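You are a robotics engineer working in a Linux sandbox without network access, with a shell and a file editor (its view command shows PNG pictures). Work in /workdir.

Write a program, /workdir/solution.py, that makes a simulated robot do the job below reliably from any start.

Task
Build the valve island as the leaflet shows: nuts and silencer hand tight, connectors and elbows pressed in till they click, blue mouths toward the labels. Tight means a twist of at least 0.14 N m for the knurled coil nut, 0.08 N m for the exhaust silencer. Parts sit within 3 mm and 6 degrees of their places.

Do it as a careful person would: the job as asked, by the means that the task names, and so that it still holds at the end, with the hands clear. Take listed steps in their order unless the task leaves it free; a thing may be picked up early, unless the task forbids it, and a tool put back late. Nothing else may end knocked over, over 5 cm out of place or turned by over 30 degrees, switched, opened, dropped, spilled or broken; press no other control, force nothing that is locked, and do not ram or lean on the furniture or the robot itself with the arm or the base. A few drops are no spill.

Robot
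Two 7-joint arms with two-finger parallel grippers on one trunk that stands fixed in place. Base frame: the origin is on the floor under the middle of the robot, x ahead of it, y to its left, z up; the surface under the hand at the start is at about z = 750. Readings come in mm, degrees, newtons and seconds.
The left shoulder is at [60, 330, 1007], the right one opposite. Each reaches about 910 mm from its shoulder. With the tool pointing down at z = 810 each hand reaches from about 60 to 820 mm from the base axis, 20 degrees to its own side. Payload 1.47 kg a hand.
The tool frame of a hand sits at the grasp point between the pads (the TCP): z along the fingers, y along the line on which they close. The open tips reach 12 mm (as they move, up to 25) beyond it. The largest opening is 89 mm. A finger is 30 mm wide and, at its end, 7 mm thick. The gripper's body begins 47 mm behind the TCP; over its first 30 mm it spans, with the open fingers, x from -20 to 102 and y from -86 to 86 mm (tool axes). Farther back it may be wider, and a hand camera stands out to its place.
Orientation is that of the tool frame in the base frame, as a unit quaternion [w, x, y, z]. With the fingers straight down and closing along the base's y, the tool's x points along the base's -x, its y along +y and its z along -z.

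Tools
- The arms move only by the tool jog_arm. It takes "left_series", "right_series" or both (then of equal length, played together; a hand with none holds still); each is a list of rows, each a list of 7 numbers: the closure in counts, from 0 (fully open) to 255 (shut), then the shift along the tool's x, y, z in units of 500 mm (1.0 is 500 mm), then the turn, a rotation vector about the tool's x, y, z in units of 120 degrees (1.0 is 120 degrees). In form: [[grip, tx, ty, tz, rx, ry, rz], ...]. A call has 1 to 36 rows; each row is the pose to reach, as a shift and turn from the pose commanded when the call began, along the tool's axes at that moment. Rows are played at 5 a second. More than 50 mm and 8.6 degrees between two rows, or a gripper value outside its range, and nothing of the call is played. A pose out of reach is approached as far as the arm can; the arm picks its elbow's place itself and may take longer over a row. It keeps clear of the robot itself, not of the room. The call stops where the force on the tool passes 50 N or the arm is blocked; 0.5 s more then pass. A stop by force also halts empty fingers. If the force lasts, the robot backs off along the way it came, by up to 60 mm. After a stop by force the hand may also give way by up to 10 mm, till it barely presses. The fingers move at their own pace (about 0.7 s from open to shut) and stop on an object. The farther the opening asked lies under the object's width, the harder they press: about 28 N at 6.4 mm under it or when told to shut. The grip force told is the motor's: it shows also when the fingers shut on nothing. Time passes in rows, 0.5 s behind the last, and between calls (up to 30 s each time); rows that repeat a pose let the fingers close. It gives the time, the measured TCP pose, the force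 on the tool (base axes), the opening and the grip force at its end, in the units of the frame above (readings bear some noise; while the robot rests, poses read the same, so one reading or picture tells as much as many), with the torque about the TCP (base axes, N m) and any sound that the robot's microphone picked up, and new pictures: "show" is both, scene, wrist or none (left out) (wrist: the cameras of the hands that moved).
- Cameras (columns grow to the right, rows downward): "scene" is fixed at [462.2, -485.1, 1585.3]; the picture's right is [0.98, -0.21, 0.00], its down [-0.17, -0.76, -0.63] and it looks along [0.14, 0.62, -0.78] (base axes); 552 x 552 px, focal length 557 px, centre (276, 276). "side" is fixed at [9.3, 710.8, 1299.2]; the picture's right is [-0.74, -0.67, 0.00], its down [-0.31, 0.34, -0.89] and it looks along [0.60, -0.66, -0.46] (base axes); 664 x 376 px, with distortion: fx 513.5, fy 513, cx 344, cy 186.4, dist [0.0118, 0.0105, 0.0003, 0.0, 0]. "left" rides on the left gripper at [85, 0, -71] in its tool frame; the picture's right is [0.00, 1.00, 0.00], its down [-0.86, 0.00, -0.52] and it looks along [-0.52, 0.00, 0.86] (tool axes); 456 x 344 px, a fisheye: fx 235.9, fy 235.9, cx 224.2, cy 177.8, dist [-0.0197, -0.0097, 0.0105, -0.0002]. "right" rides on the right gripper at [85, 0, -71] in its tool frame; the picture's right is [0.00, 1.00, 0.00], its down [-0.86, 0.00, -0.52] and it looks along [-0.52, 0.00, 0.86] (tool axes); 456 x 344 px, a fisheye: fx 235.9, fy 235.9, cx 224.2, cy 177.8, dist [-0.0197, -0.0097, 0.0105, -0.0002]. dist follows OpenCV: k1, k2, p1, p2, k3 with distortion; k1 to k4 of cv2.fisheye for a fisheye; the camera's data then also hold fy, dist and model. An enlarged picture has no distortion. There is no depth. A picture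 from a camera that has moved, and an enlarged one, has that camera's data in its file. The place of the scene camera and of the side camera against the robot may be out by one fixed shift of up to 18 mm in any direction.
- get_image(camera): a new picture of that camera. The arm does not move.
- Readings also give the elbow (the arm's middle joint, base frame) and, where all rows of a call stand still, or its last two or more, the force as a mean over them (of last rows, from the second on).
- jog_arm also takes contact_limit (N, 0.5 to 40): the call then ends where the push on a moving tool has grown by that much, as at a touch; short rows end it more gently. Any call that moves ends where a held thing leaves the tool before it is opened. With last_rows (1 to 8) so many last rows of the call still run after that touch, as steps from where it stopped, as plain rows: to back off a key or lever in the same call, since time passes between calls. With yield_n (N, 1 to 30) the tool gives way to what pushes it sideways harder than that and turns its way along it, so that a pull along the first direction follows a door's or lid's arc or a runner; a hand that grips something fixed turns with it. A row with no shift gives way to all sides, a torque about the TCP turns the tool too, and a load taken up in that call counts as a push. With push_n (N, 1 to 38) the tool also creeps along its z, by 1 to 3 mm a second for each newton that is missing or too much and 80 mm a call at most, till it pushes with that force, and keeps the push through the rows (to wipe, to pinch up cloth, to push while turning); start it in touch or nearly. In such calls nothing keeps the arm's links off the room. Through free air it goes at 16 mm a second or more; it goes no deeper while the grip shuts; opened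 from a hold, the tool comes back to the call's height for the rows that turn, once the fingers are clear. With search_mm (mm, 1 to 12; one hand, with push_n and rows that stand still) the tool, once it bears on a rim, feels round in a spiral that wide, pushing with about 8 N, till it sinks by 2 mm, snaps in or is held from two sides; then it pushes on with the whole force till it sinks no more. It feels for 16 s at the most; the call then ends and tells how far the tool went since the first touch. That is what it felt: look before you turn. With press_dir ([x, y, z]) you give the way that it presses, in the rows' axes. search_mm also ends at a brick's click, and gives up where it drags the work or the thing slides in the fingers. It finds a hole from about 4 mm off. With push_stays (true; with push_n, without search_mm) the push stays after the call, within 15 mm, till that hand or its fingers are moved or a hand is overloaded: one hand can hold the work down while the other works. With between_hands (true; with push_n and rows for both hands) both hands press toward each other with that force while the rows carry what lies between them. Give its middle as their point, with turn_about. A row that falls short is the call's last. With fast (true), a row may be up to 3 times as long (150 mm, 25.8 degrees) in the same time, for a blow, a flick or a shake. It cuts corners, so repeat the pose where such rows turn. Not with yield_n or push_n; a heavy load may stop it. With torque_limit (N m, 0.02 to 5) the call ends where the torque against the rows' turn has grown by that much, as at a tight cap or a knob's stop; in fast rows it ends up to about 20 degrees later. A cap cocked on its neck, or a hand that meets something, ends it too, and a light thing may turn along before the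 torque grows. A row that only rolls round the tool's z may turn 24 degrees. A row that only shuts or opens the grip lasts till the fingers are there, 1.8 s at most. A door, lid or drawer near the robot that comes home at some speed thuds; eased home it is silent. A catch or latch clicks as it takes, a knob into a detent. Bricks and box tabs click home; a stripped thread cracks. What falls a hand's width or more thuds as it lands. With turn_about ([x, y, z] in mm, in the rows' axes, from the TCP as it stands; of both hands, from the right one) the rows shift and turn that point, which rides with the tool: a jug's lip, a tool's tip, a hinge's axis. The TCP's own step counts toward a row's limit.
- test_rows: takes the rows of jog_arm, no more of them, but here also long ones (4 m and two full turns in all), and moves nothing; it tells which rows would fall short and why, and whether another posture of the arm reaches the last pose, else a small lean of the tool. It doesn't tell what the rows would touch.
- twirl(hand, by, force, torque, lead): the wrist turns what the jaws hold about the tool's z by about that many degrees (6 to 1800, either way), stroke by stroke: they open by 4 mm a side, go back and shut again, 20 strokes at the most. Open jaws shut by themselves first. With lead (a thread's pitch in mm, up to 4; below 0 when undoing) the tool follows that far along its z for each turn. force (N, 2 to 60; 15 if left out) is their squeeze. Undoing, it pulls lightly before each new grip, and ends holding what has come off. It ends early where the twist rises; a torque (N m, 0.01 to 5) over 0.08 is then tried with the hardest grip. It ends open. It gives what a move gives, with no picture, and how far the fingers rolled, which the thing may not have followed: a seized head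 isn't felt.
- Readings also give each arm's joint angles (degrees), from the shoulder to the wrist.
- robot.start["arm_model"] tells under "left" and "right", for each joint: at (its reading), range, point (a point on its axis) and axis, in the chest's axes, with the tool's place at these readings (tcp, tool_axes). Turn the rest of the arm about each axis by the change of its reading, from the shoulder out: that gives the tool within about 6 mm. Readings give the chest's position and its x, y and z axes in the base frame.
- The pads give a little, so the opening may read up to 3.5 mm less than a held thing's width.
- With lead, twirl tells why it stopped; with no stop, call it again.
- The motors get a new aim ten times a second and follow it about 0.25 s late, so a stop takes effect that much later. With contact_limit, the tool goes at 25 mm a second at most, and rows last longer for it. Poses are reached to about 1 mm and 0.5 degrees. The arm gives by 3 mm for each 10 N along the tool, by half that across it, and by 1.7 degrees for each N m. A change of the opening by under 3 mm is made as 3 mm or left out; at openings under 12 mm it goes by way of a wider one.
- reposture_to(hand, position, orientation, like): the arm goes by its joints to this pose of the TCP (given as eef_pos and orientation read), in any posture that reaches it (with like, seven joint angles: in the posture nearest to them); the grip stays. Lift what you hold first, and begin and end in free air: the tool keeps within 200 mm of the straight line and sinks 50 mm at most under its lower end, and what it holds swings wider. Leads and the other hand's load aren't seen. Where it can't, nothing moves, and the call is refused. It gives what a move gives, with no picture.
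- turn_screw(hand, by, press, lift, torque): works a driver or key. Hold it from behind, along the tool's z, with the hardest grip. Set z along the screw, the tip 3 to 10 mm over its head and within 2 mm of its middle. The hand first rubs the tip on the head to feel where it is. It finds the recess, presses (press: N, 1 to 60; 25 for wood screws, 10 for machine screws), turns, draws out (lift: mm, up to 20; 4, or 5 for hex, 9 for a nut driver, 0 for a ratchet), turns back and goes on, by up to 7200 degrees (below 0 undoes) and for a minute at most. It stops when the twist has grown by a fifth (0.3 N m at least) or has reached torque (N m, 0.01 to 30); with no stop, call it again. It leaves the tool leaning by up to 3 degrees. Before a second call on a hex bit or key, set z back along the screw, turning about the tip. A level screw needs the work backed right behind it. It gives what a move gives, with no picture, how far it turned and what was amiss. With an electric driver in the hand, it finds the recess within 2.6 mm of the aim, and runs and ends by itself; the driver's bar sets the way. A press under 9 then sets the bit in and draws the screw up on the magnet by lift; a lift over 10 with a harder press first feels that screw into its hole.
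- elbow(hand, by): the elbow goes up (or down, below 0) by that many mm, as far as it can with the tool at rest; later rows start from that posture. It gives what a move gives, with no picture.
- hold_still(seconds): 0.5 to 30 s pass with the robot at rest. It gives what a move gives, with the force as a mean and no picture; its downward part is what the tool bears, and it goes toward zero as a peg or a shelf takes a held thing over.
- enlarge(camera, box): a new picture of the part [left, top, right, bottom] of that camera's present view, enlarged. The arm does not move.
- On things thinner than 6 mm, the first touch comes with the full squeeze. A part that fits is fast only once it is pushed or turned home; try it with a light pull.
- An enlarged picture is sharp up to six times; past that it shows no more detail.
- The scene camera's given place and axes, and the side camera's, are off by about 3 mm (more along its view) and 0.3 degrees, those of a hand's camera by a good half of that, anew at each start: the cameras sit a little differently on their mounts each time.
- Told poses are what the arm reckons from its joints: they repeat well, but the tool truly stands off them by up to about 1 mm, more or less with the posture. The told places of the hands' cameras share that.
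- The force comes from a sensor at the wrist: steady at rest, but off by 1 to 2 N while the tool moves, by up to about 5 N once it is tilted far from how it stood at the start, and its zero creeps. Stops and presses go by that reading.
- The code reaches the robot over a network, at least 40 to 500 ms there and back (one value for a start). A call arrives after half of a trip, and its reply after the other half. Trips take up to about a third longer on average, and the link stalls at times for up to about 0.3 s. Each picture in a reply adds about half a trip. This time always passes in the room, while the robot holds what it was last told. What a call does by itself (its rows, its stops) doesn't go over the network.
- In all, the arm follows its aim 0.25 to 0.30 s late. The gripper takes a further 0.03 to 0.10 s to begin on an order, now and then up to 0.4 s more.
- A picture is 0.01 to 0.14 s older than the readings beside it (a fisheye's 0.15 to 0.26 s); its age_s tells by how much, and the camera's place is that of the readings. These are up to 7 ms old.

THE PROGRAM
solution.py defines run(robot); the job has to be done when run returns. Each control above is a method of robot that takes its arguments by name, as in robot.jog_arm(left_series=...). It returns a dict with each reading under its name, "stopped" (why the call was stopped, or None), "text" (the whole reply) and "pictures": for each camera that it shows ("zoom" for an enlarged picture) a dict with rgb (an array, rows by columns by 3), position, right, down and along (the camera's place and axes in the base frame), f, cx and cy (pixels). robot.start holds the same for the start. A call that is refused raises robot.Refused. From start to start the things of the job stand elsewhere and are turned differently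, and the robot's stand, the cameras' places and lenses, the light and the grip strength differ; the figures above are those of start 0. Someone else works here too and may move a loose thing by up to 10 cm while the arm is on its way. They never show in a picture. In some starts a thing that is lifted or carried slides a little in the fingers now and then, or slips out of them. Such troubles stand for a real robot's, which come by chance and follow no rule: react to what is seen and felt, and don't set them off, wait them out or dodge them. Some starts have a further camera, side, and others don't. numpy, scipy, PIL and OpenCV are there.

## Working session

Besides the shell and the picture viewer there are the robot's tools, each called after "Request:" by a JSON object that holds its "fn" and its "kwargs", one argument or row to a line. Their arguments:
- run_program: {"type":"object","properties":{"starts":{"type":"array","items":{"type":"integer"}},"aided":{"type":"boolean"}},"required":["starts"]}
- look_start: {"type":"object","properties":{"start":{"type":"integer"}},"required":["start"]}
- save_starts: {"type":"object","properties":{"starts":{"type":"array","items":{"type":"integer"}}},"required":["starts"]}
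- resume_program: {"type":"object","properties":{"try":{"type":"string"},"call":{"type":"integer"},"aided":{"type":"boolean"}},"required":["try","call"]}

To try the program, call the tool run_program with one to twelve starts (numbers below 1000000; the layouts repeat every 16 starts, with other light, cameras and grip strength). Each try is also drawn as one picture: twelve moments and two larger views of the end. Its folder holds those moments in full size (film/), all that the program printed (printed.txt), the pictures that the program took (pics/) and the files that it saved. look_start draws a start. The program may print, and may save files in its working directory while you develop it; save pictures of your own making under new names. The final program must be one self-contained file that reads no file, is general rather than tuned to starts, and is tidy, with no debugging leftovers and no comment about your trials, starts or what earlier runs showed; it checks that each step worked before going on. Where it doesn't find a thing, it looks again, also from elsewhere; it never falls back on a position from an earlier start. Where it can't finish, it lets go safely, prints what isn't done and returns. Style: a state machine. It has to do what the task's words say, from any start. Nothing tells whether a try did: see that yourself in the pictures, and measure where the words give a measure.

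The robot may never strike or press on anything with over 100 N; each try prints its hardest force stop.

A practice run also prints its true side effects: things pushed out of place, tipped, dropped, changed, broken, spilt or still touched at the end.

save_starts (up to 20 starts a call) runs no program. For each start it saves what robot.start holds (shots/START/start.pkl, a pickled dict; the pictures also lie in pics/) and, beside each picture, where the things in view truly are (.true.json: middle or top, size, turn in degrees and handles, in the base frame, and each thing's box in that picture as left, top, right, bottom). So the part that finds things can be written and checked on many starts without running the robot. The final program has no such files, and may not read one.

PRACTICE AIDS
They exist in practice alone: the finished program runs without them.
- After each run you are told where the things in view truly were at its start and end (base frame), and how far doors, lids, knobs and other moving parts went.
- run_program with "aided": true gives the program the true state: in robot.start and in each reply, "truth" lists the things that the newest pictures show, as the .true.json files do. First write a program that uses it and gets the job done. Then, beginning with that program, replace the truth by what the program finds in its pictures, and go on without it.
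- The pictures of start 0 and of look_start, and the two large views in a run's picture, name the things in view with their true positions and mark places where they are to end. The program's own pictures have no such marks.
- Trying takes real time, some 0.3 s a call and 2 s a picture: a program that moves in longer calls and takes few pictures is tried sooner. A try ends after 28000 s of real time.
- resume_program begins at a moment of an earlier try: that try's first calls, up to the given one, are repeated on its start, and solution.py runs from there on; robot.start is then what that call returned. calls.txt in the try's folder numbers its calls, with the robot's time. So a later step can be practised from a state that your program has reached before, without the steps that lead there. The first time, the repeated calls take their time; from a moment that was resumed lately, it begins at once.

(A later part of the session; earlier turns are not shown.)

```bash
cd /workdir; cat src/a_geo.py src/b_shapes.py
```

```text
"""Builds the valve island: coils, nuts, silencer, connectors and elbows, in the leaflet's order.

Lengths are in mm, angles in degrees, forces in N. A pose is a 4 x 4 matrix.
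"""
from dataclasses import dataclass, replace
from functools import cached_property, lru_cache
from itertools import compress, product

import cv2
import numpy as np
from scipy.spatial import ConvexHull
from scipy.spatial.transform import Rotation

# ------------------------------------------------------------------------------------------ frames

X, Y, Z = np.eye(3)
TABLE = 750.0
RANDOM = np.random.default_rng(0)


def shift(x=0.0, y=0.0, z=0.0):
    frame = np.eye(4)
    frame[:3, 3] = x, y, z
    return frame


def turn(vector):
    frame = np.eye(4)
    frame[:3, :3] = cv2.Rodrigues(np.radians(np.asarray(vector, float)))[0]
    return frame


def frame_of(x, y, z, origin=(0, 0, 0)):
    frame = shift(*origin)
    frame[:3, :3] = Rotation.from_matrix(np.c_[x, y, z]).as_matrix()
    return frame


def turn_vector(frame):
    return Rotation.from_matrix(frame[..., :3, :3]).as_rotvec(degrees=True)


def yaw_of(frame):
    return np.degrees(np.arctan2(frame[1, 0] - frame[0, 1], frame[0, 0] + frame[1, 1]))


def carry(frame, points):
    """Points given in the frame, in the frame's parent; a stack of frames gives a stack of results."""
    origin = frame[:3, 3] if frame.ndim == 2 else frame[..., None, :3, 3]
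    return np.asarray(points, float) @ np.swapaxes(frame[..., :3, :3], -1, -2) + origin


def norm(vectors):
    return np.linalg.norm(vectors, axis=-1)


def at_height(pose, z):
    return shift(z=z - pose[2, 3]) @ pose


def is_near(first, second, distance, angle):
    way = inv(first) @ second
    return norm(way[:3, 3]) < distance and norm(turn_vector(way)) < angle


inv = np.linalg.inv
DOWN = turn(180 * Y)


class Kinematics:
    """Forward and inverse kinematics of one arm, for many postures at once."""

    def __init__(self, start, hand):
        model = start["arm_model"][hand]
        chest = frame_of(*start["chest axes"], start["chest position"])
        self.at = np.array(model["at"])
        self.low, self.high = np.array(model["range"]).T
        self.points = carry(chest, model["point"])
        self.axes = np.array(model["axis"]) @ chest[:3, :3].T
        self.axes /= norm(self.axes)[:, None]
        self.tool = chest @ frame_of(*model["tool_axes"], model["tcp"])
        self.twist = np.zeros((7, 4, 4))
        self.twist[:, :3, :3] = np.cross(self.axes[:, None], -np.eye(3))
        self.twist[:, :3, 3] = np.cross(self.points, self.axes)

    def forward(self, joints):
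        """The tool's poses, and the points and axes of the seven joints."""
        angle = np.radians(np.atleast_2d(joints) - self.at)[..., None, None]
        links = np.eye(4) + np.sin(angle) * self.twist + (1 - np.cos(angle)) * (self.twist @ self.twist)
        for k in range(1, 7):
            links[:, k] = links[:, k - 1] @ links[:, k]
        axes = (links[..., :3, :3] @ self.axes[..., None])[..., 0]
        points = (links[..., :3, :3] @ self.points[..., None])[..., 0] + links[..., :3, 3]
        return links[:, 6] @ self.tool, points, axes

    def inverse(self, poses, seeds, upright, steps=16):
        """Postures for the tool's poses, on request with an upright elbow, and whether each gets there."""
        joints = np.array(seeds, float)
        for step in range(steps + 1):
            tool, points, axes = self.forward(joints)
            error = np.c_[(poses[:, :3, 3] - tool[:, :3, 3]) / 300, np.radians(turn_vector(poses @ inv(tool)))]
            if step == steps:
                return joints, norm(error) < 2e-3
            columns = np.concatenate([np.cross(axes, tool[:, None, :3, 3] - points) / 300, axes], 2)
            rows = np.swapaxes(columns, 1, 2)
            wish = np.zeros_like(joints)
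            if upright and step < steps - 5:
                wish[:, 2] = -0.3 * np.radians(joints[:, 2])
            rest = error[..., None] - rows @ wish[..., None]
            move = wish + (columns @ np.linalg.solve(rows @ columns + 1e-3 * np.eye(6), rest))[..., 0]
            joints += np.degrees(move * np.minimum(1, 0.6 / (abs(move).max(1, keepdims=True) + 1e-9)))
            joints[:, ::2] = (joints[:, ::2] + 180) % 360 - 180


# ------------------------------------------------------------------------------------------ shapes

GREEN, BLACK, WHITE, RED, BLUE, YELLOW, BROWN, METAL, ANY = range(9)


@dataclass(eq=False)
class Solid:
    """A convex piece of a thing. A mark has no body: it is a line drawn on a piece of the same colour."""
    colour: int
    points: np.ndarray
    planes: np.ndarray
    mark: bool = False

    def __post_init__(self):
        self.middle = (self.points.min(0) + self.points.max(0)) / 2
        self.radius = 0 if self.mark else norm(self.points - self.middle).max()


def solid_round(colour, points, mark=False):
    planes = np.zeros((0, 4)) if mark else np.unique(ConvexHull(points).equations.round(5), axis=0)
    return Solid(colour, np.unique(points, axis=0), planes, mark)


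def block(colour, x, y, z, bevel=0.0, mark=False):
    corners = np.array(list(product(x, y, z)), float)
    inward = np.sign(corners.mean(0) - corners) * bevel
    return solid_round(colour, np.concatenate([corners + inward * (1 - axis) for axis in (X, Y, Z)]), mark)


def rod(colour, profile, at=(0, 0, 0), axis=2, sides=20, mark=False):
    """A round or many-sided piece from (radius, height) pairs."""
    angle = np.arange(sides) * 2 * np.pi / sides
    rings = [np.c_[radius * np.cos(angle), radius * np.sin(angle), np.full(sides, height)] for radius, height in profile]
    return solid_round(colour, np.roll(np.concatenate(rings), axis + 1, 1) + at, mark)


def circle(colour, radius, at):
    return rod(colour, [(radius, 0)], at, mark=True)


def placed(solids, pose):
    back = inv(pose)
    return [Solid(solid.colour, carry(pose, solid.points), solid.planes @ back, solid.mark) for solid in solids]


def cast(solids, origins, directions):
    """The colour that each ray meets first (the table's where it meets nothing), and how far along the ray."""
    origins = np.broadcast_to(origins, directions.shape)
    directions = directions / norm(directions)[:, None]
    colour, far = np.full(len(directions), GREEN), np.full(len(directions), np.inf)
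    square, ahead = (origins ** 2).sum(1), (origins * directions).sum(1)
    for solid in solids:
        if solid.mark:
            continue
        middle, normals = solid.middle, solid.planes[:, :3].T
        miss = square - origins @ (2 * middle) + middle @ middle - (directions @ middle - ahead) ** 2
        rays = np.flatnonzero(miss < solid.radius ** 2)
        if len(rays):
            rate = (directions[rays] @ normals).astype(np.float32) + 1e-12
            cross = -(origins[rays] @ normals + solid.planes[:, 3]).astype(np.float32) / rate
            enter, leave = np.where(rate < 0, cross, 0).max(1), np.where(rate > 0, cross, np.inf).min(1)
            hit = (enter < leave) & (enter < far[rays])
            colour[rays[hit]], far[rays[hit]] = solid.colour, enter[hit]
    return colour, far


# The manifold's origin is at the foot of its first stem; x runs toward the exhaust, y away from the labels.
PLATE_TOP = TABLE + 32
STATIONS = (0, 45, 90, 135)
EXHAUST = (181, -6)
MANIFOLD = [block(METAL, (-30, 206), (-52, 48), (-26, 0), 0.5), circle(METAL, 5.8, (*EXHAUST, 0)),
            block(METAL, (-29.9, 205.9), (-51.9, 47.9), (0, 0), mark=True)]
MANIFOLD += [solid for x in STATIONS for solid in (rod(METAL, [(4.3, 0), (4.3, 30)], (x, 0, 0)),
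                                                   rod(YELLOW, [(4, 30), (4, 37.2), (3.2, 38)], (x, 0, 0)),
                                                   rod(YELLOW, [(7.5, 0), (7.5, 2.7), (7.2, 3)], (x, -32, 0)),
                                                   rod(ANY, [(4.2, 2.9), (4.2, 3.1)], (x, -32, 0)))]
MANIFOLD += [block(METAL, (x + fin - 1.2, x + fin + 1.2), (27.5, 41.5), (0, 4)) for x in STATIONS for fin in (-13, 13)]
FIXTURE = [block(BLACK, (-47, 223), (-69, 65), (-32, -26), 1)]
FIXTURE += [rod(ANY, [(6.5, -26), (6.5, -24)], (x, y, 0), sides=8) for x in (-38, 214) for y in (-60, 56)]
FIXTURE += [block(BROWN, x, y, (-26, -14)) for x, y in product([(-20, 0), (176, 196)], [(-60, -53), (49, 56)])]
FIXTURE += [block(BROWN, x, y, (-26, -14)) for x, y in product([(-38, -31), (207, 214)], [(-42, -22), (18, 38)])]

# The holder strip's origin is at the mouth of its first small hole.
STRIP_TOP = TABLE + 22
SMALL_HOLES, LARGE_HOLE = (0, 42, 84, 126), 167.5
END_HOLES = [circle(WHITE, 4.3, (0, 0, 0)), circle(WHITE, 5.2, (LARGE_HOLE, 0, 0))]
STRIP = [block(WHITE, (-21, 189), (-17, 17), (-22, 0), 1), block(ANY, (-37, 205), (-11, 11), (-22, -17)),
         block(WHITE, (-20.8, 188.8), (-16.8, 16.8), (0, 0), mark=True), *END_HOLES,
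         *(circle(WHITE, 4.3, (x, 0, 0)) for x in SMALL_HOLES[1:])]


def leaflet_solid(width):
    """The leaflet is a tent; its origin is at the middle of its front foot line."""
    section = ((0, 0), (150, 255), (230, 0))
    return solid_round(ANY, np.array([(x, y, z) for x, z in section for y in (-width / 2, width / 2)]))


@dataclass(eq=False)
class Kind:
    """A kind of loose part, in its own frame: z points up and y away from the labels where it is fitted."""
    name: str
    solids: list
    rests: list           # the sides that may be up when it lies loose, the usual one first
    period: float         # it looks the same after this turn about z; 0 for a round part
    pinches: list         # across x, y and z: the middle between the pads and the width there
    hold: tuple           # for fitting it: the finger tips' y and z, and the side of y that the camera sees it best from
    seats: list           # where it belongs on the manifold
    entry: float          # how far over its seat it meets the manifold
    bite: float           # it has gone in if it bears no higher than this over its seat
    leans: tuple = (0,)   # how far the hand may lean toward the labels as it fits it
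    holes: tuple = ()     # the holes of the strip that keep it upright
    depth: float = 0.0    # how deep it stands in them
    sink: float = 0.0     # how far its foot is under the surface when a slanted grip lets go of it
    turns: float = 0.0    # the turns of its thread
    twist: float = 0.0    # the twist (N m) that it has to bear
    clicks: bool = False

    def __post_init__(self):
        self.points = np.concatenate([solid.points for solid in self.solids if not solid.mark])
        self.middle = (self.points.min(0) + self.points.max(0)) / 2
        self.radius = norm(self.points - self.middle).max()
        self.colours = sorted({solid.colour for solid in self.solids})
        self.shroud = [solid_round(ANY, solid.points + 2 * np.sign(solid.points - solid.middle))
                       for solid in self.solids if not solid.mark]

    @cached_property
    def skin(self):
        """Patches of the surface, round the middle: their places, their normals scaled by area, and their colours."""
        solids = [solid for solid in self.solids if not solid.mark]
        points = RANDOM.uniform(self.points.min(0) - 1, self.points.max(0) + 1, (100000, 3))
        outside = [points @ solid.planes[:, :3].T + solid.planes[:, 3] for solid in solids]
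        distances = np.array([values.max(1) for values in outside])
        faces = np.array([np.c_[solid.planes[values.argmax(1), :3], np.full(len(points), solid.colour)]
                          for solid, values in zip(solids, outside)])
        on = np.flatnonzero(abs(distances.min(0)) < 0.6)
        dots = np.c_[points[on] - self.middle, faces[distances.argmin(0)[on], on]]
        _, patch, counts = np.unique((dots * (*[4 / self.radius] * 3, 0.8, 0.8, 0.8, 1)).round(), axis=0,
                                     return_inverse=True, return_counts=True)
        sums = np.transpose([np.bincount(patch.ravel(), column) for column in dots.T])[counts > 5]
        counts = counts[counts > 5, None]
        return sums[:, :3] / counts, sums[:, 3:6] / len(on), (sums[:, 6:] / counts).astype(int).ravel()

    def resting(self, up):
        """The pose with this side up, its middle over the origin and its lowest point at height zero."""
        side = X if abs(up[0]) < 0.5 else Z
        pose = inv(frame_of(side, np.cross(up, side), up)) @ shift(*-self.middle)
        return shift(z=-carry(pose, self.points)[:, 2].min()) @ pose


COIL = Kind(
    "coil",
    [block(BLACK, (-11, 11), (-15.2, 15.2), (0, 30), 0.8), block(BLACK, (-11, 11), (14, 45), (0, 12), 0.8),
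     block(YELLOW, (-5.5, 5.5), (24, 38.3), (12, 20), 0.4), block(WHITE, (-8.5, 8.5), (-15.25, -15.1), (9, 21)),
     circle(BLACK, 4.8, (0, 0, 30)), circle(BLACK, 4.8, (0, 0, 0)),
     block(BLACK, (-10.8, 10.8), (-15, 15), (30, 30), mark=True)],
    rests=[Z, X, -X, Y, -Z], period=360, pinches=[((0, 3, 14), 22), ((0, 15, 8), 60), ((0, 0, 15), 30)],
    hold=(0, 10, 1), seats=[(x, 0, 0) for x in STATIONS], entry=38, bite=1.5)
NUT = Kind(
    "nut",
    [rod(RED, [(9.8, 2), (10.15, 2.4), (10.15, 12.6), (9.8, 13)]), rod(RED, [(7, 0), (7, 2)]),
     *(circle(RED, radius, z * Z) for radius, z in ((5, 13), (10, 13), (5, 0), (7, 0), (10, 2)))],
    rests=[Z, X, -Z], period=0, pinches=[((0, 0, 6.5), 21), ((0, 0, 6.5), 21), ((0, 0, 6.5), 13)],
    hold=(0, 2, 1), seats=[(x, 0, 30) for x in STATIONS], entry=8, bite=7.4, sink=-7, turns=6, twist=0.14)
SILENCER = Kind(
    "silencer",
    [rod(BROWN, [(8, 12.8), (8, 37), (7, 39)]), rod(YELLOW, [(7.7, 7.3), (7.7, 12.8)]),
     rod(YELLOW, [(4, 0), (4.8, 0.8), (4.8, 7.3)]), circle(BROWN, 7, (0, 0, 39))],
    rests=[X, -Z, Z], period=0, pinches=[((0, 0, 24), 16), ((0, 0, 24), 16), ((0, 0, 19.5), 39)],
    hold=(0, 18, 1), seats=[(*EXHAUST, -7.3)], entry=7.3, bite=5.8, holes=(LARGE_HOLE,), depth=7.3, sink=7.3,
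    turns=3, twist=0.08)
CONNECTOR = Kind(
    "connector",
    [block(WHITE, (-11, 11), (-13.4, 13.4), (0, 22), 1.2), block(WHITE, (-10.2, 10.2), (-13.4, 13.4), (0, 3), 0.2),
     rod(BLACK, [(5.7, 22), (6.3, 26), (5.2, 27)], sides=6),
     *(block(YELLOW, (-4.5, 4.5), (y - 1.6, y + 1.6), (21.9, 22.1)) for y in (-10, 10)),
     block(WHITE, (-6, 6), (-7.5, 7.5), (0, 0), mark=True)],
    rests=[X, Z, Y, -Z], period=180, pinches=[((0, 0, 12), 22), ((0, 0, 12), 27), ((0, 0, 13.5), 27)],
    hold=(3, 6, 1), seats=[(x, 31, 12) for x in STATIONS], entry=8, bite=7.3, clicks=True)
ELBOW = Kind(
    "elbow",
    [rod(BLACK, [(6.9, 16.5), (6.9, 37.1), (4.5, 40)]), rod(BLACK, [(3.1, 0), (3.9, 0.8), (3.9, 16.5)]),
     rod(BLACK, [(6.7, -18), (6.7, 0)], (0, 0, 32), axis=1), circle(BLACK, 4.5, (0, 0, 40)),
     rod(BLUE, [(6.3, -22), (7.1, -21), (7.1, -19), (6.3, -18)], (0, 0, 32), axis=1),
     rod(BLACK, [(2.9, -22.05), (2.9, -21.9)], (0, 0, 32), axis=1)],
    rests=[X, -X, Y], period=360, pinches=[((0, -4, 30), 14), ((0, -7.6, 32), 28.7), ((0, 0, 20), 40)],
    hold=(-3, 22, -1), seats=[(x, -32, -13) for x in STATIONS], entry=16, bite=4, leans=(0, 9),
    holes=SMALL_HOLES, depth=16, sink=7, clicks=True)
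KINDS = (COIL, NUT, SILENCER, CONNECTOR, ELBOW)


@dataclass(eq=False)
class Part:
    kind: Kind
    pose: np.ndarray
    lodged: bool = False  # it doesn't lie level on the table or stand in the strip

    @property
    def middle(self):
        return carry(self.pose, self.kind.middle)

    @property
    def solids(self):
        return placed(self.kind.solids, self.pose)

    @property
    def level(self):
        return abs(self.pose[2, :3]).max() > 0.9999

    @property
    def up(self):
        """The side that is nearest to being up."""
        axis = abs(self.pose[2, :3]).argmax()
        return np.eye(3)[axis] * np.sign(self.pose[2, axis])


def finger_tip(opening):
    """How far the finger tips stand out beyond the tool point."""
    return np.sqrt(55 ** 2 - (opening / 2 - 9) ** 2) - 30.04


def finger_boxes(opening):
    """Plate, rounded tip, rib, knuckle and link of both fingers, as x, y and z ranges in the tool's frame."""
    pad, tip = opening / 2, finger_tip(opening)
    boxes = [((-16, 16), (pad, pad + 7), (tip - 39, tip - 2.8)),
             ((-13.2, 13.2), (pad, pad + 7), (tip - 2.8, tip)),
             ((-8, 8), (pad + 7, pad + 13.5), (tip - 39, tip - 8.5)),
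             ((-15, 15), (pad - 1, pad + 19), (tip - 58, tip - 39)),
             ((-15, 15), (pad, 53 + 0.74 * pad), (-62, tip - 48))]
    return boxes + [(x, (-y[1], -y[0]), z) for x, y, z in boxes]


# The shut fingers' ends as their camera sees them: the plates, the ribs, and the part that isn't looked at.
SHUT_FINGERS = placed([block(BLACK, (-15, 14), (-6.25, 6.25), (-25, 0.3)), block(BLACK, (-8, 8), (-13, 13), (-25, -11.5)),
                       block(ANY, (-60, 16), (-40, 40), (-60, -24))], shift(z=finger_tip(0)))

# The gripper's body, its flange, the camera with its strut, and the box on the other side.
HAND_BOXES = [((-21, 27), (-52, 52), (-160, -45)), ((-40, 40), (-58, 58), (-190, -150)),
              ((70, 106), (-13, 13), (-94, -64)), ((27, 80), (-10, 10), (-125, -85)),
              ((-53, -21), (-20, 20), (-115, -79))]
```

```bash
cd /workdir; cat src/d_world.py
```

```text
# ------------------------------------------------------------------------------------------ the work place

CELL = 2.0
CORNER = np.array([100.0, -700.0])
CELLS = np.stack(np.meshgrid(np.arange(100, 1100, CELL), np.arange(-700, 700, CELL), [TABLE], indexing="ij"), -1)[:, :, 0]
LEVEL, TILTED = (2, 2, 0, 0, 0, 6), (1, 1, 1, 5, 5, 5)   # how far a guess at a part's pose may be off


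def cells_of(points):
    cells = np.rint((points[..., :2] - CORNER) / CELL).astype(int)
    return np.clip(cells[..., 0], 0, CELLS.shape[0] - 1), np.clip(cells[..., 1], 0, CELLS.shape[1] - 1)


def raise_over(heights, solids):
    """Raises a height map to the tops of the solids."""
    for solid in solids:
        (left, near), (right, far) = np.transpose(cells_of(np.array([solid.points.min(0), solid.points.max(0)])))
        patch = heights[left:right + 1, near:far + 1]
        above = CELLS[left:right + 1, near:far + 1].reshape(-1, 3) + 1000 * Z
        drop = cast([solid], above, np.tile(-Z, (len(above), 1)))[1]
        np.maximum(patch, (TABLE + 1000 - drop).reshape(patch.shape), out=patch, casting="unsafe")
    return heights


def yaws(period, step):
    return [turn(angle * Z) for angle in np.arange(0, max(period, 1), step)]


def likely_parts(kind, seed, clues, heights):
    """Parts near the seed, level and tilted, that lie low and cover the most of the clues; found by hill climbing."""
    points, normals, colours = kind.skin
    heights = cv2.erode(heights, round_brush(1))

    def scores(poses):
        spots = carry(poses, points)
        facing = [(clue.view.eye - seed) / norm(clue.view.eye - seed) @ poses[:, :3, :3] @ normals.T for clue in clues]
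        covered = np.mean([clue.at(spots, colours) * area.clip(0) for clue, area in zip(clues, facing)], 0).sum(1)
        sunk = (heights[cells_of(spots)] - spots[..., 2]).clip(0, 3).mean(1)
        return covered - 0.15 * sunk - 0.002 * poses[:, 2, 3]

    def jiggled(poses, count, spread):
        poses = np.repeat(poses, count, 0)
        steps = RANDOM.normal(0, spread, (len(poses), 6))
        poses[:, :3, :3] = Rotation.from_rotvec(steps[:, 3:], degrees=True).as_matrix() @ poses[:, :3, :3]
        poses[:, :3, 3] += steps[:, :3]
        return poses

    def climb(start, climbers, freedom):
        poses = jiggled([start], 60 * climbers, np.repeat((kind.radius / 3, 180), 3) * freedom)
        poses = poses[scores(poses).argsort()[-climbers:]]
        for size in np.geomspace(1.3, 0.12, 16):
            broods = jiggled(poses, 16, np.repeat((3, 15), 3) * size * freedom).reshape(-1, 16, 4, 4)
            broods[:, 0] = poses
            poses = broods[np.arange(climbers), scores(broods.reshape(-1, 4, 4)).reshape(-1, 16).argmax(1)]
        return poses[scores(poses).argsort()[::-1]] @ shift(*-kind.middle)

    floor = np.percentile(heights[cells_of(grid(seed, 4, 2))], 30)
    level = [climb(shift(*seed[:2], floor) @ kind.resting(up) @ shift(*kind.middle), 5, (1, 1, 0, 0, 0, 1))[0]
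             for up in kind.rests]
    tilted = climb(shift(*seed), 40, 1)
    if not kind.period:
        tilted = [pose @ turn(np.degrees(np.arctan2(pose[2, 1], pose[2, 0])) * Z) for pose in tilted]
    return ([Part(kind, pose, floor > TABLE) for pose in level]
            + [Part(kind, tilted[index], True) for index in distinct(tilted, 28)[:8]])


def flat_nut(view, middle):
    """The pose of a nut that lies flat: where its collar is up, a shaded step shows beside it."""
    toward = (view.eye - middle) * (1, 1, 0)
    ways = np.array([carry(turn(angle * Z), toward / norm(toward)) for angle in range(-60, 61, 10)])
    rings = middle + NUT.middle + ways[:, None] * np.c_[[6, 7, 7.5, 8]]
    red = sample(view.rgb, view.project(rings))[..., 0] + 1
    collar_up = np.median(red / red[:, :1], 0).min() < 0.9
    return shift(*middle) @ turn(180 * X * collar_up) @ shift(*-NUT.middle)


@dataclass(eq=False)
class Slot:
    """A part's place on the manifold."""
    kind: Kind
    seat: np.ndarray
    filled: bool = False
    fast: bool = False    # its part has clicked, or borne its twist


class World:
    """What is known of the table: the fixed things, the loose parts and the fitted ones."""

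    def __init__(self):
        self.manifold = self.fixture = self.strip = self.table = self.clutter = None
        self.leaflet, self.loose = [], []
        self.riddles = []   # the places of things that a single picture didn't make out
        self.slots = [Slot(kind, shift(*seat)) for kind in KINDS for seat in kind.seats]
        self.ground = np.full(CELLS.shape[:2], TABLE + 200, np.float32)

    @property
    def middle(self):
        return carry(self.manifold, 88 * X)

    def island(self, without=None):
        """The manifold with what is fitted to it, in its own frame."""
        return MANIFOLD + [solid for slot in self.slots if slot.filled and slot is not without
                           for solid in placed(slot.kind.solids, slot.seat)]

    def fixed_solids(self, without=None):
        return placed(self.island(without), self.manifold) + self.surroundings()

    def surroundings(self):
        return placed(FIXTURE, self.fixture) + placed(STRIP, self.strip) + self.leaflet

    def loose_solids(self, without=None):
        return [solid for part in self.loose if part is not without for solid in part.solids]

    def heights(self, without=None):
        fitted = self.island()[len(MANIFOLD):]
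        return raise_over(self.ground.copy(), (fitted and placed(fitted, self.manifold)) + self.loose_solids(without))

    def map_out(self, views):
        """Finds the manifold, the strip, the leaflet and the table's edges; tells whether they were all there."""
        total, weights = np.zeros((*CELLS.shape[:2], ANY), np.float32), np.zeros(CELLS.shape[:2], np.float32)
        for view in views:
            pixels = view.project(CELLS)
            weight = np.clip(np.minimum(pixels, view.size - pixels).min(2), 0, None) ** 3
            total += sample(view.colours, pixels) * weight[..., None]
            weights += weight
        seen = total / (weights[..., None] + 1e-9)
        bulky = cv2.morphologyEx(np.uint8(seen[..., GREEN] < 0.5), cv2.MORPH_OPEN, round_brush(30 / CELL))
        self.fixture = self.manifold = self.locate(MANIFOLD + FIXTURE, PLATE_TOP, 360, seen, weights == 0, views)
        if self.manifold is None:
            return False
        level = np.full(CELLS.shape[:2], TABLE, np.float32)
        covered = cv2.dilate(np.uint8(raise_over(level.copy(), placed(FIXTURE, self.fixture)) > TABLE), round_brush(3))
        self.strip = self.locate(STRIP, STRIP_TOP, 180, seen, (bulky | covered) > 0, views)
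        if self.strip is None:
            return False
        near_fixture = cv2.dilate(covered, round_brush(50 / CELL)) > 0
        bulky[near_fixture] = 0
        behind_front_edge = np.cumsum(bulky == 0, axis=0) * CELL > 20
        self.table = behind_front_edge & (abs(CELLS[..., 1]) < 640) & (CELLS[..., 0] < 900)
        self.table &= cv2.dilate(bulky, round_brush(12 / CELL)) == 0
        self.find_leaflet(bulky & (seen[..., WHITE] > 0.5) & (CELLS[..., 0] > self.manifold[0, 3]))
        sloped = cv2.dilate(np.uint8(raise_over(level.copy(), self.leaflet) > TABLE), round_brush(4)) > 0
        level[(bulky > 0) & (weights > 0) & behind_front_edge & ~sloped & (seen[..., WHITE] < 0.5)] = TABLE + 220
        self.clutter = level
        self.settle()
        return True

    def settle(self):
        self.ground = raise_over(self.clutter.copy(), placed(MANIFOLD, self.manifold) + self.surroundings())

    def is_on_manifold(self, part):
        x, y, z = carry(inv(self.manifold), part.middle)
        return -40 < x < 216 and -62 < y < 58 and z > 0

    @staticmethod
    def locate(solids, top, period, seen, hidden, views):
        """The pose of a fixed thing: roughly from the map of colours, then from its edges in the pictures."""
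        gain = gains(seen, np.where(hidden, ANY, GREEN))[::2, ::2]
        points = CELLS[::2, ::2]
        centre = points[len(points) // 2, points.shape[1] // 2]
        corners = np.concatenate([solid.points for solid in solids])
        middle = (corners.min(0) + corners.max(0)) / 2 * (1, 1, 0)
        poses = [shift(*centre[:2], top) @ yaw @ shift(*-middle) for yaw in yaws(period, 5)]
        pose, score, area = best_matches(solids, poses, centre + 1e4 * Z, gain, points, norm(corners - middle).max())[0]
        near = [view for view in views if view.inside(view.project(carry(pose, middle)), -60)]
        if score < 0.4 * area or not near:
            return None
        pose, support = fit(solids, pose, near, [], (8, 8, 0, 0, 0, 4), shift(*carry(pose, middle)), (14, 10, 6, 4, 2.5))
        return pose if support > 0.2 else None

    def find_leaflet(self, white):
        count, labels, stats, _ = cv2.connectedComponentsWithStats(np.uint8(white))
        if count < 2 or stats[1:, cv2.CC_STAT_AREA].max() * CELL ** 2 < 8000:
            return
        sheet = labels == 1 + stats[1:, cv2.CC_STAT_AREA].argmax()
        columns = np.flatnonzero(sheet.any(0))
        front = CELLS[sheet.argmax(0)[columns], columns]
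        lines = []
        for yaw in np.arange(-45, 45, 0.5):
            ahead, across = carry(turn(-yaw * Z), front)[:, :2].T
            on_line = abs(ahead - np.percentile(ahead, 25)) < 4
            lines.append((on_line.sum(), yaw, ahead[on_line].mean(), across[on_line].min(), across[on_line].max()))
        _, yaw, ahead, right, left = max(lines)
        pose = turn(yaw * Z) @ shift(ahead - 4, (left + right) / 2, TABLE)
        self.leaflet = placed([leaflet_solid(left - right + 70)], pose)

    def chart(self, view, centre, half, step, known):
        """A level grid of points with the gains that the picture gives there against the known things."""
        points = grid(centre, half, step)
        rays = points.reshape(-1, 3) - view.eye
        expected, far = cast(known + view.gripper, view.eye, rays)
        in_front = far < norm(rays) * (1 - 10 / (view.eye[2] - centre[2]))
        pixels = view.project(points)
        expected = np.where(in_front | ~view.inside(pixels).ravel(), ANY, expected).reshape(pixels.shape[:2])
        return points, gains(sample(view.colours, pixels), expected)

    def support(self, view, part, known):
        """How well the picture bears the part out (about 1 at best), its area in sight, and its whole area."""
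        step = part.kind.radius / 22
        points, gain = self.chart(view, part.middle, part.kind.radius * 1.3, step, known)
        look = cast(part.solids, view.eye, points.reshape(-1, 3) - view.eye)[0]
        values = gain.reshape(len(look), -1)[np.arange(len(look)), look][np.isin(look, part.kind.colours)]
        in_sight = np.count_nonzero(values)
        return values.sum() / max(in_sight, 1), in_sight * step ** 2, len(values) * step ** 2

    def rests(self, kind, view, pixel):
        """The heights on which a part seen at this pixel may rest, each with the sides that may be up."""
        ray = view.rays(pixel[None])[0]
        for floor, sides in [(TABLE, kind.rests)] + [(STRIP_TOP - kind.depth, [Z])] * bool(kind.holes):
            spot = view.eye + ray * (floor + 10 + (floor > TABLE) * kind.depth - view.eye[2]) / ray[2]
            if floor == TABLE or (abs(self.ground[cells_of(grid(spot, 24, 4))] - STRIP_TOP) < 1).any():
                yield floor, sides, spot

    def may_rest(self, part, floor):
        if floor > TABLE:
            return any(norm((carry(self.strip, x * X) - part.pose[:3, 3])[:2]) < 5 for x in part.kind.holes)
        return self.ground[cells_of(grid(part.middle, 4, 2))].min() < TABLE + 7 and self.table[cells_of(part.middle)]

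    def identify(self, view, pixel, kinds, known, reach=16):
        """The part that best explains what is seen round the pixel, or None."""
        guesses = []
        for kind in kinds:
            half, step = kind.radius * 1.25, max(1.2, kind.radius / 15)
            for floor, rests, spot in self.rests(kind, view, pixel):
                points, gain = self.chart(view, spot, half + reach, step, known)
                for up in rests:
                    poses = [shift(*spot[:2], floor) @ yaw @ kind.resting(up)
                             for yaw in yaws(kind.period if abs(up[2]) else 360, 15)]
                    favour = 1.25 if up is rests[0] or abs(up @ rests[0]) > 0.5 > abs(up[2]) else 1
                    matches = best_matches(kind.solids, poses, view.eye, gain, points, half)
                    matches = [matches[index] for index in distinct([match[0] for match in matches], 50)[:3]]
                    guesses += [(score, Part(kind, pose), favour) for pose, score, area in matches
                                if score > max(0.35 * area, 0.9 * matches[0][1]) and self.may_rest(Part(kind, pose), floor)]
        best = max((guess[0] for guess in guesses), default=0)
        part = self.best_of([(part, favour) for score, part, favour in guesses if score > 0.7 * best], [view], known)
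        return part if part and view.inside(view.project(carry(part.pose, part.kind.points)), -2).all() else None

    def judge(self, part, views, known):
        """Fits the part to the pictures; gives how much of them it explains, and the share of its edges found."""
        part.pose, edges = fit(part.kind.solids, part.pose, views, known, LEVEL if part.level else TILTED,
                               shift(*part.middle))
        supports, in_sight, _ = np.transpose([self.support(view, part, known) for view in views])
        gain = supports @ in_sight
        return gain * (0.5 + edges) * (gain > 0.4 * in_sight.sum() > 40), edges

    def best_of(self, guesses, views, known, least_edges=0.0):
        """The best of these pairs of a part and the favour that it gets, or None if the pictures bear none out."""
        best, most = None, 0
        for part, favour in guesses:
            merit, edges = self.judge(part, views, known)
            if merit * favour > most and edges >= least_edges:
                best, most = part, merit * favour
        return best

    def update(self, view):
        """Corrects or drops the loose parts that should be in the picture, and adds those that it shows besides."""
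        fixed = self.fixed_solids()
        for part in [part for part in self.loose if view.inside(view.project(part.middle))]:
            others = fixed + self.loose_solids(part)
            support, in_sight, area = self.support(view, part, others)
            if in_sight > 0.6 * area and support < 0.3:
                self.loose.remove(part)
            elif in_sight > 0.8 * area and self.judge(part, [view], others)[1] < 0.7 and not part.lodged:
                part.pose = (self.identify(view, view.project(part.middle), [part.kind], others) or part).pose
        pixels = view.lattice(3)
        rays = view.rays(pixels.reshape(-1, 2))
        seen = sample(view.colours, pixels)
        spots = view.eye + rays * ((TABLE + 10 - view.eye[2]) / np.minimum(rays[:, 2:], -0.05))
        spots = spots.reshape(*pixels.shape[:2], 3)
        area = abs(np.cross(*np.gradient(spots, axis=(0, 1)))[..., 2])
        known = fixed + self.loose_solids()
        expected = cast(known + view.gripper, view.eye, rays)[0].reshape(area.shape)
        odd = np.uint8((gains(seen, expected).max(2) > 0.5) & self.table[cells_of(spots)] & (area < 60))
        brush = round_brush(max(1, 2.2 / np.sqrt(np.median(area))))
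        for _ in range(24):
            odd = cv2.morphologyEx(odd, cv2.MORPH_OPEN, brush)
            if not odd.any():
                break
            depth = cv2.distanceTransform(odd, cv2.DIST_L2, 3)
            peak = np.unravel_index(depth.argmax(), odd.shape)
            labels = cv2.connectedComponents(odd)[1]
            blob = (labels == labels[peak]) & (norm(spots - spots[peak]) < 35)
            amount = (seen * area[..., None])[blob].sum(0)[:METAL]
            kinds = [kind for kind in KINDS if amount[kind.solids[0].colour] > max(60, 0.25 * amount.sum())]
            whole = view.inside(pixels[blob], 4).all()
            part = self.identify(view, pixels[blob].mean(0), kinds, known) if whole else None
            if part:
                self.loose = [other for other in self.loose if norm(other.middle - part.middle) > 14] + [part]
                known = fixed + self.loose_solids()
                blob = (cast(part.solids, view.eye, rays)[0] != GREEN).reshape(odd.shape)
                blob[peak] = True
            elif whole and kinds and (depth[peak] - 0.5) ** 2 * area[peak] > 20:
                self.riddles.append(spots[peak])
            odd[blob] = 0

    def examine(self, views, centre):
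        """Finds the parts round the centre, however they lie, from pictures taken from several sides."""
        for view in views:
            self.update(view)
        self.riddles = [spot for spot in self.riddles if norm(spot - centre) > 140]
        fixed = self.fixed_solids()
        for part in list(self.loose):
            showing = [view for view in views if view.inside(view.project(part.middle), 20)]
            if len(showing) > 1 and abs(part.middle - centre).max() < 140:
                merit, edges = self.judge(part, showing, fixed + self.loose_solids(part))
                if part.lodged or not merit or edges < 0.6:
                    self.loose.remove(part)
        spots = np.concatenate([grid((*centre[:2], z), 150, 3).reshape(-1, 3) for z in TABLE + np.arange(8, 80, 4)])
        spots = spots[self.table[cells_of(spots)]]
        colours, clues = [BLACK, WHITE, RED, BROWN], None
        for _ in range(12):
            if not clues:
                known, heights = fixed + self.loose_solids(), self.heights()
                clues = [Clue(view, known) for view in views]
                over = spots[:, 2] - heights[cells_of(spots)]
                evidence = np.mean([clue.at(spots[:, None], colours, broad=True) for clue in clues], 0)
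                evidence *= np.where(over > 0, 1 - abs(over - 10) / 100, 0)[:, None]
            if evidence.max() < 0.35:
                break
            spot, colour = np.unravel_index(evidence.argmax(), evidence.shape)
            guesses = [(part, 1.1 if part.level else 1) for kind in KINDS if kind.solids[0].colour == colours[colour]
                       for part in likely_parts(kind, spots[spot], clues, heights)]
            part = self.best_of(guesses, views, known, least_edges=0.35)
            if part:
                self.loose.append(part)
                clues = None
            apart = norm(spots - spots[spot]) > 15
            spots, evidence = spots[apart], evidence[apart]
```

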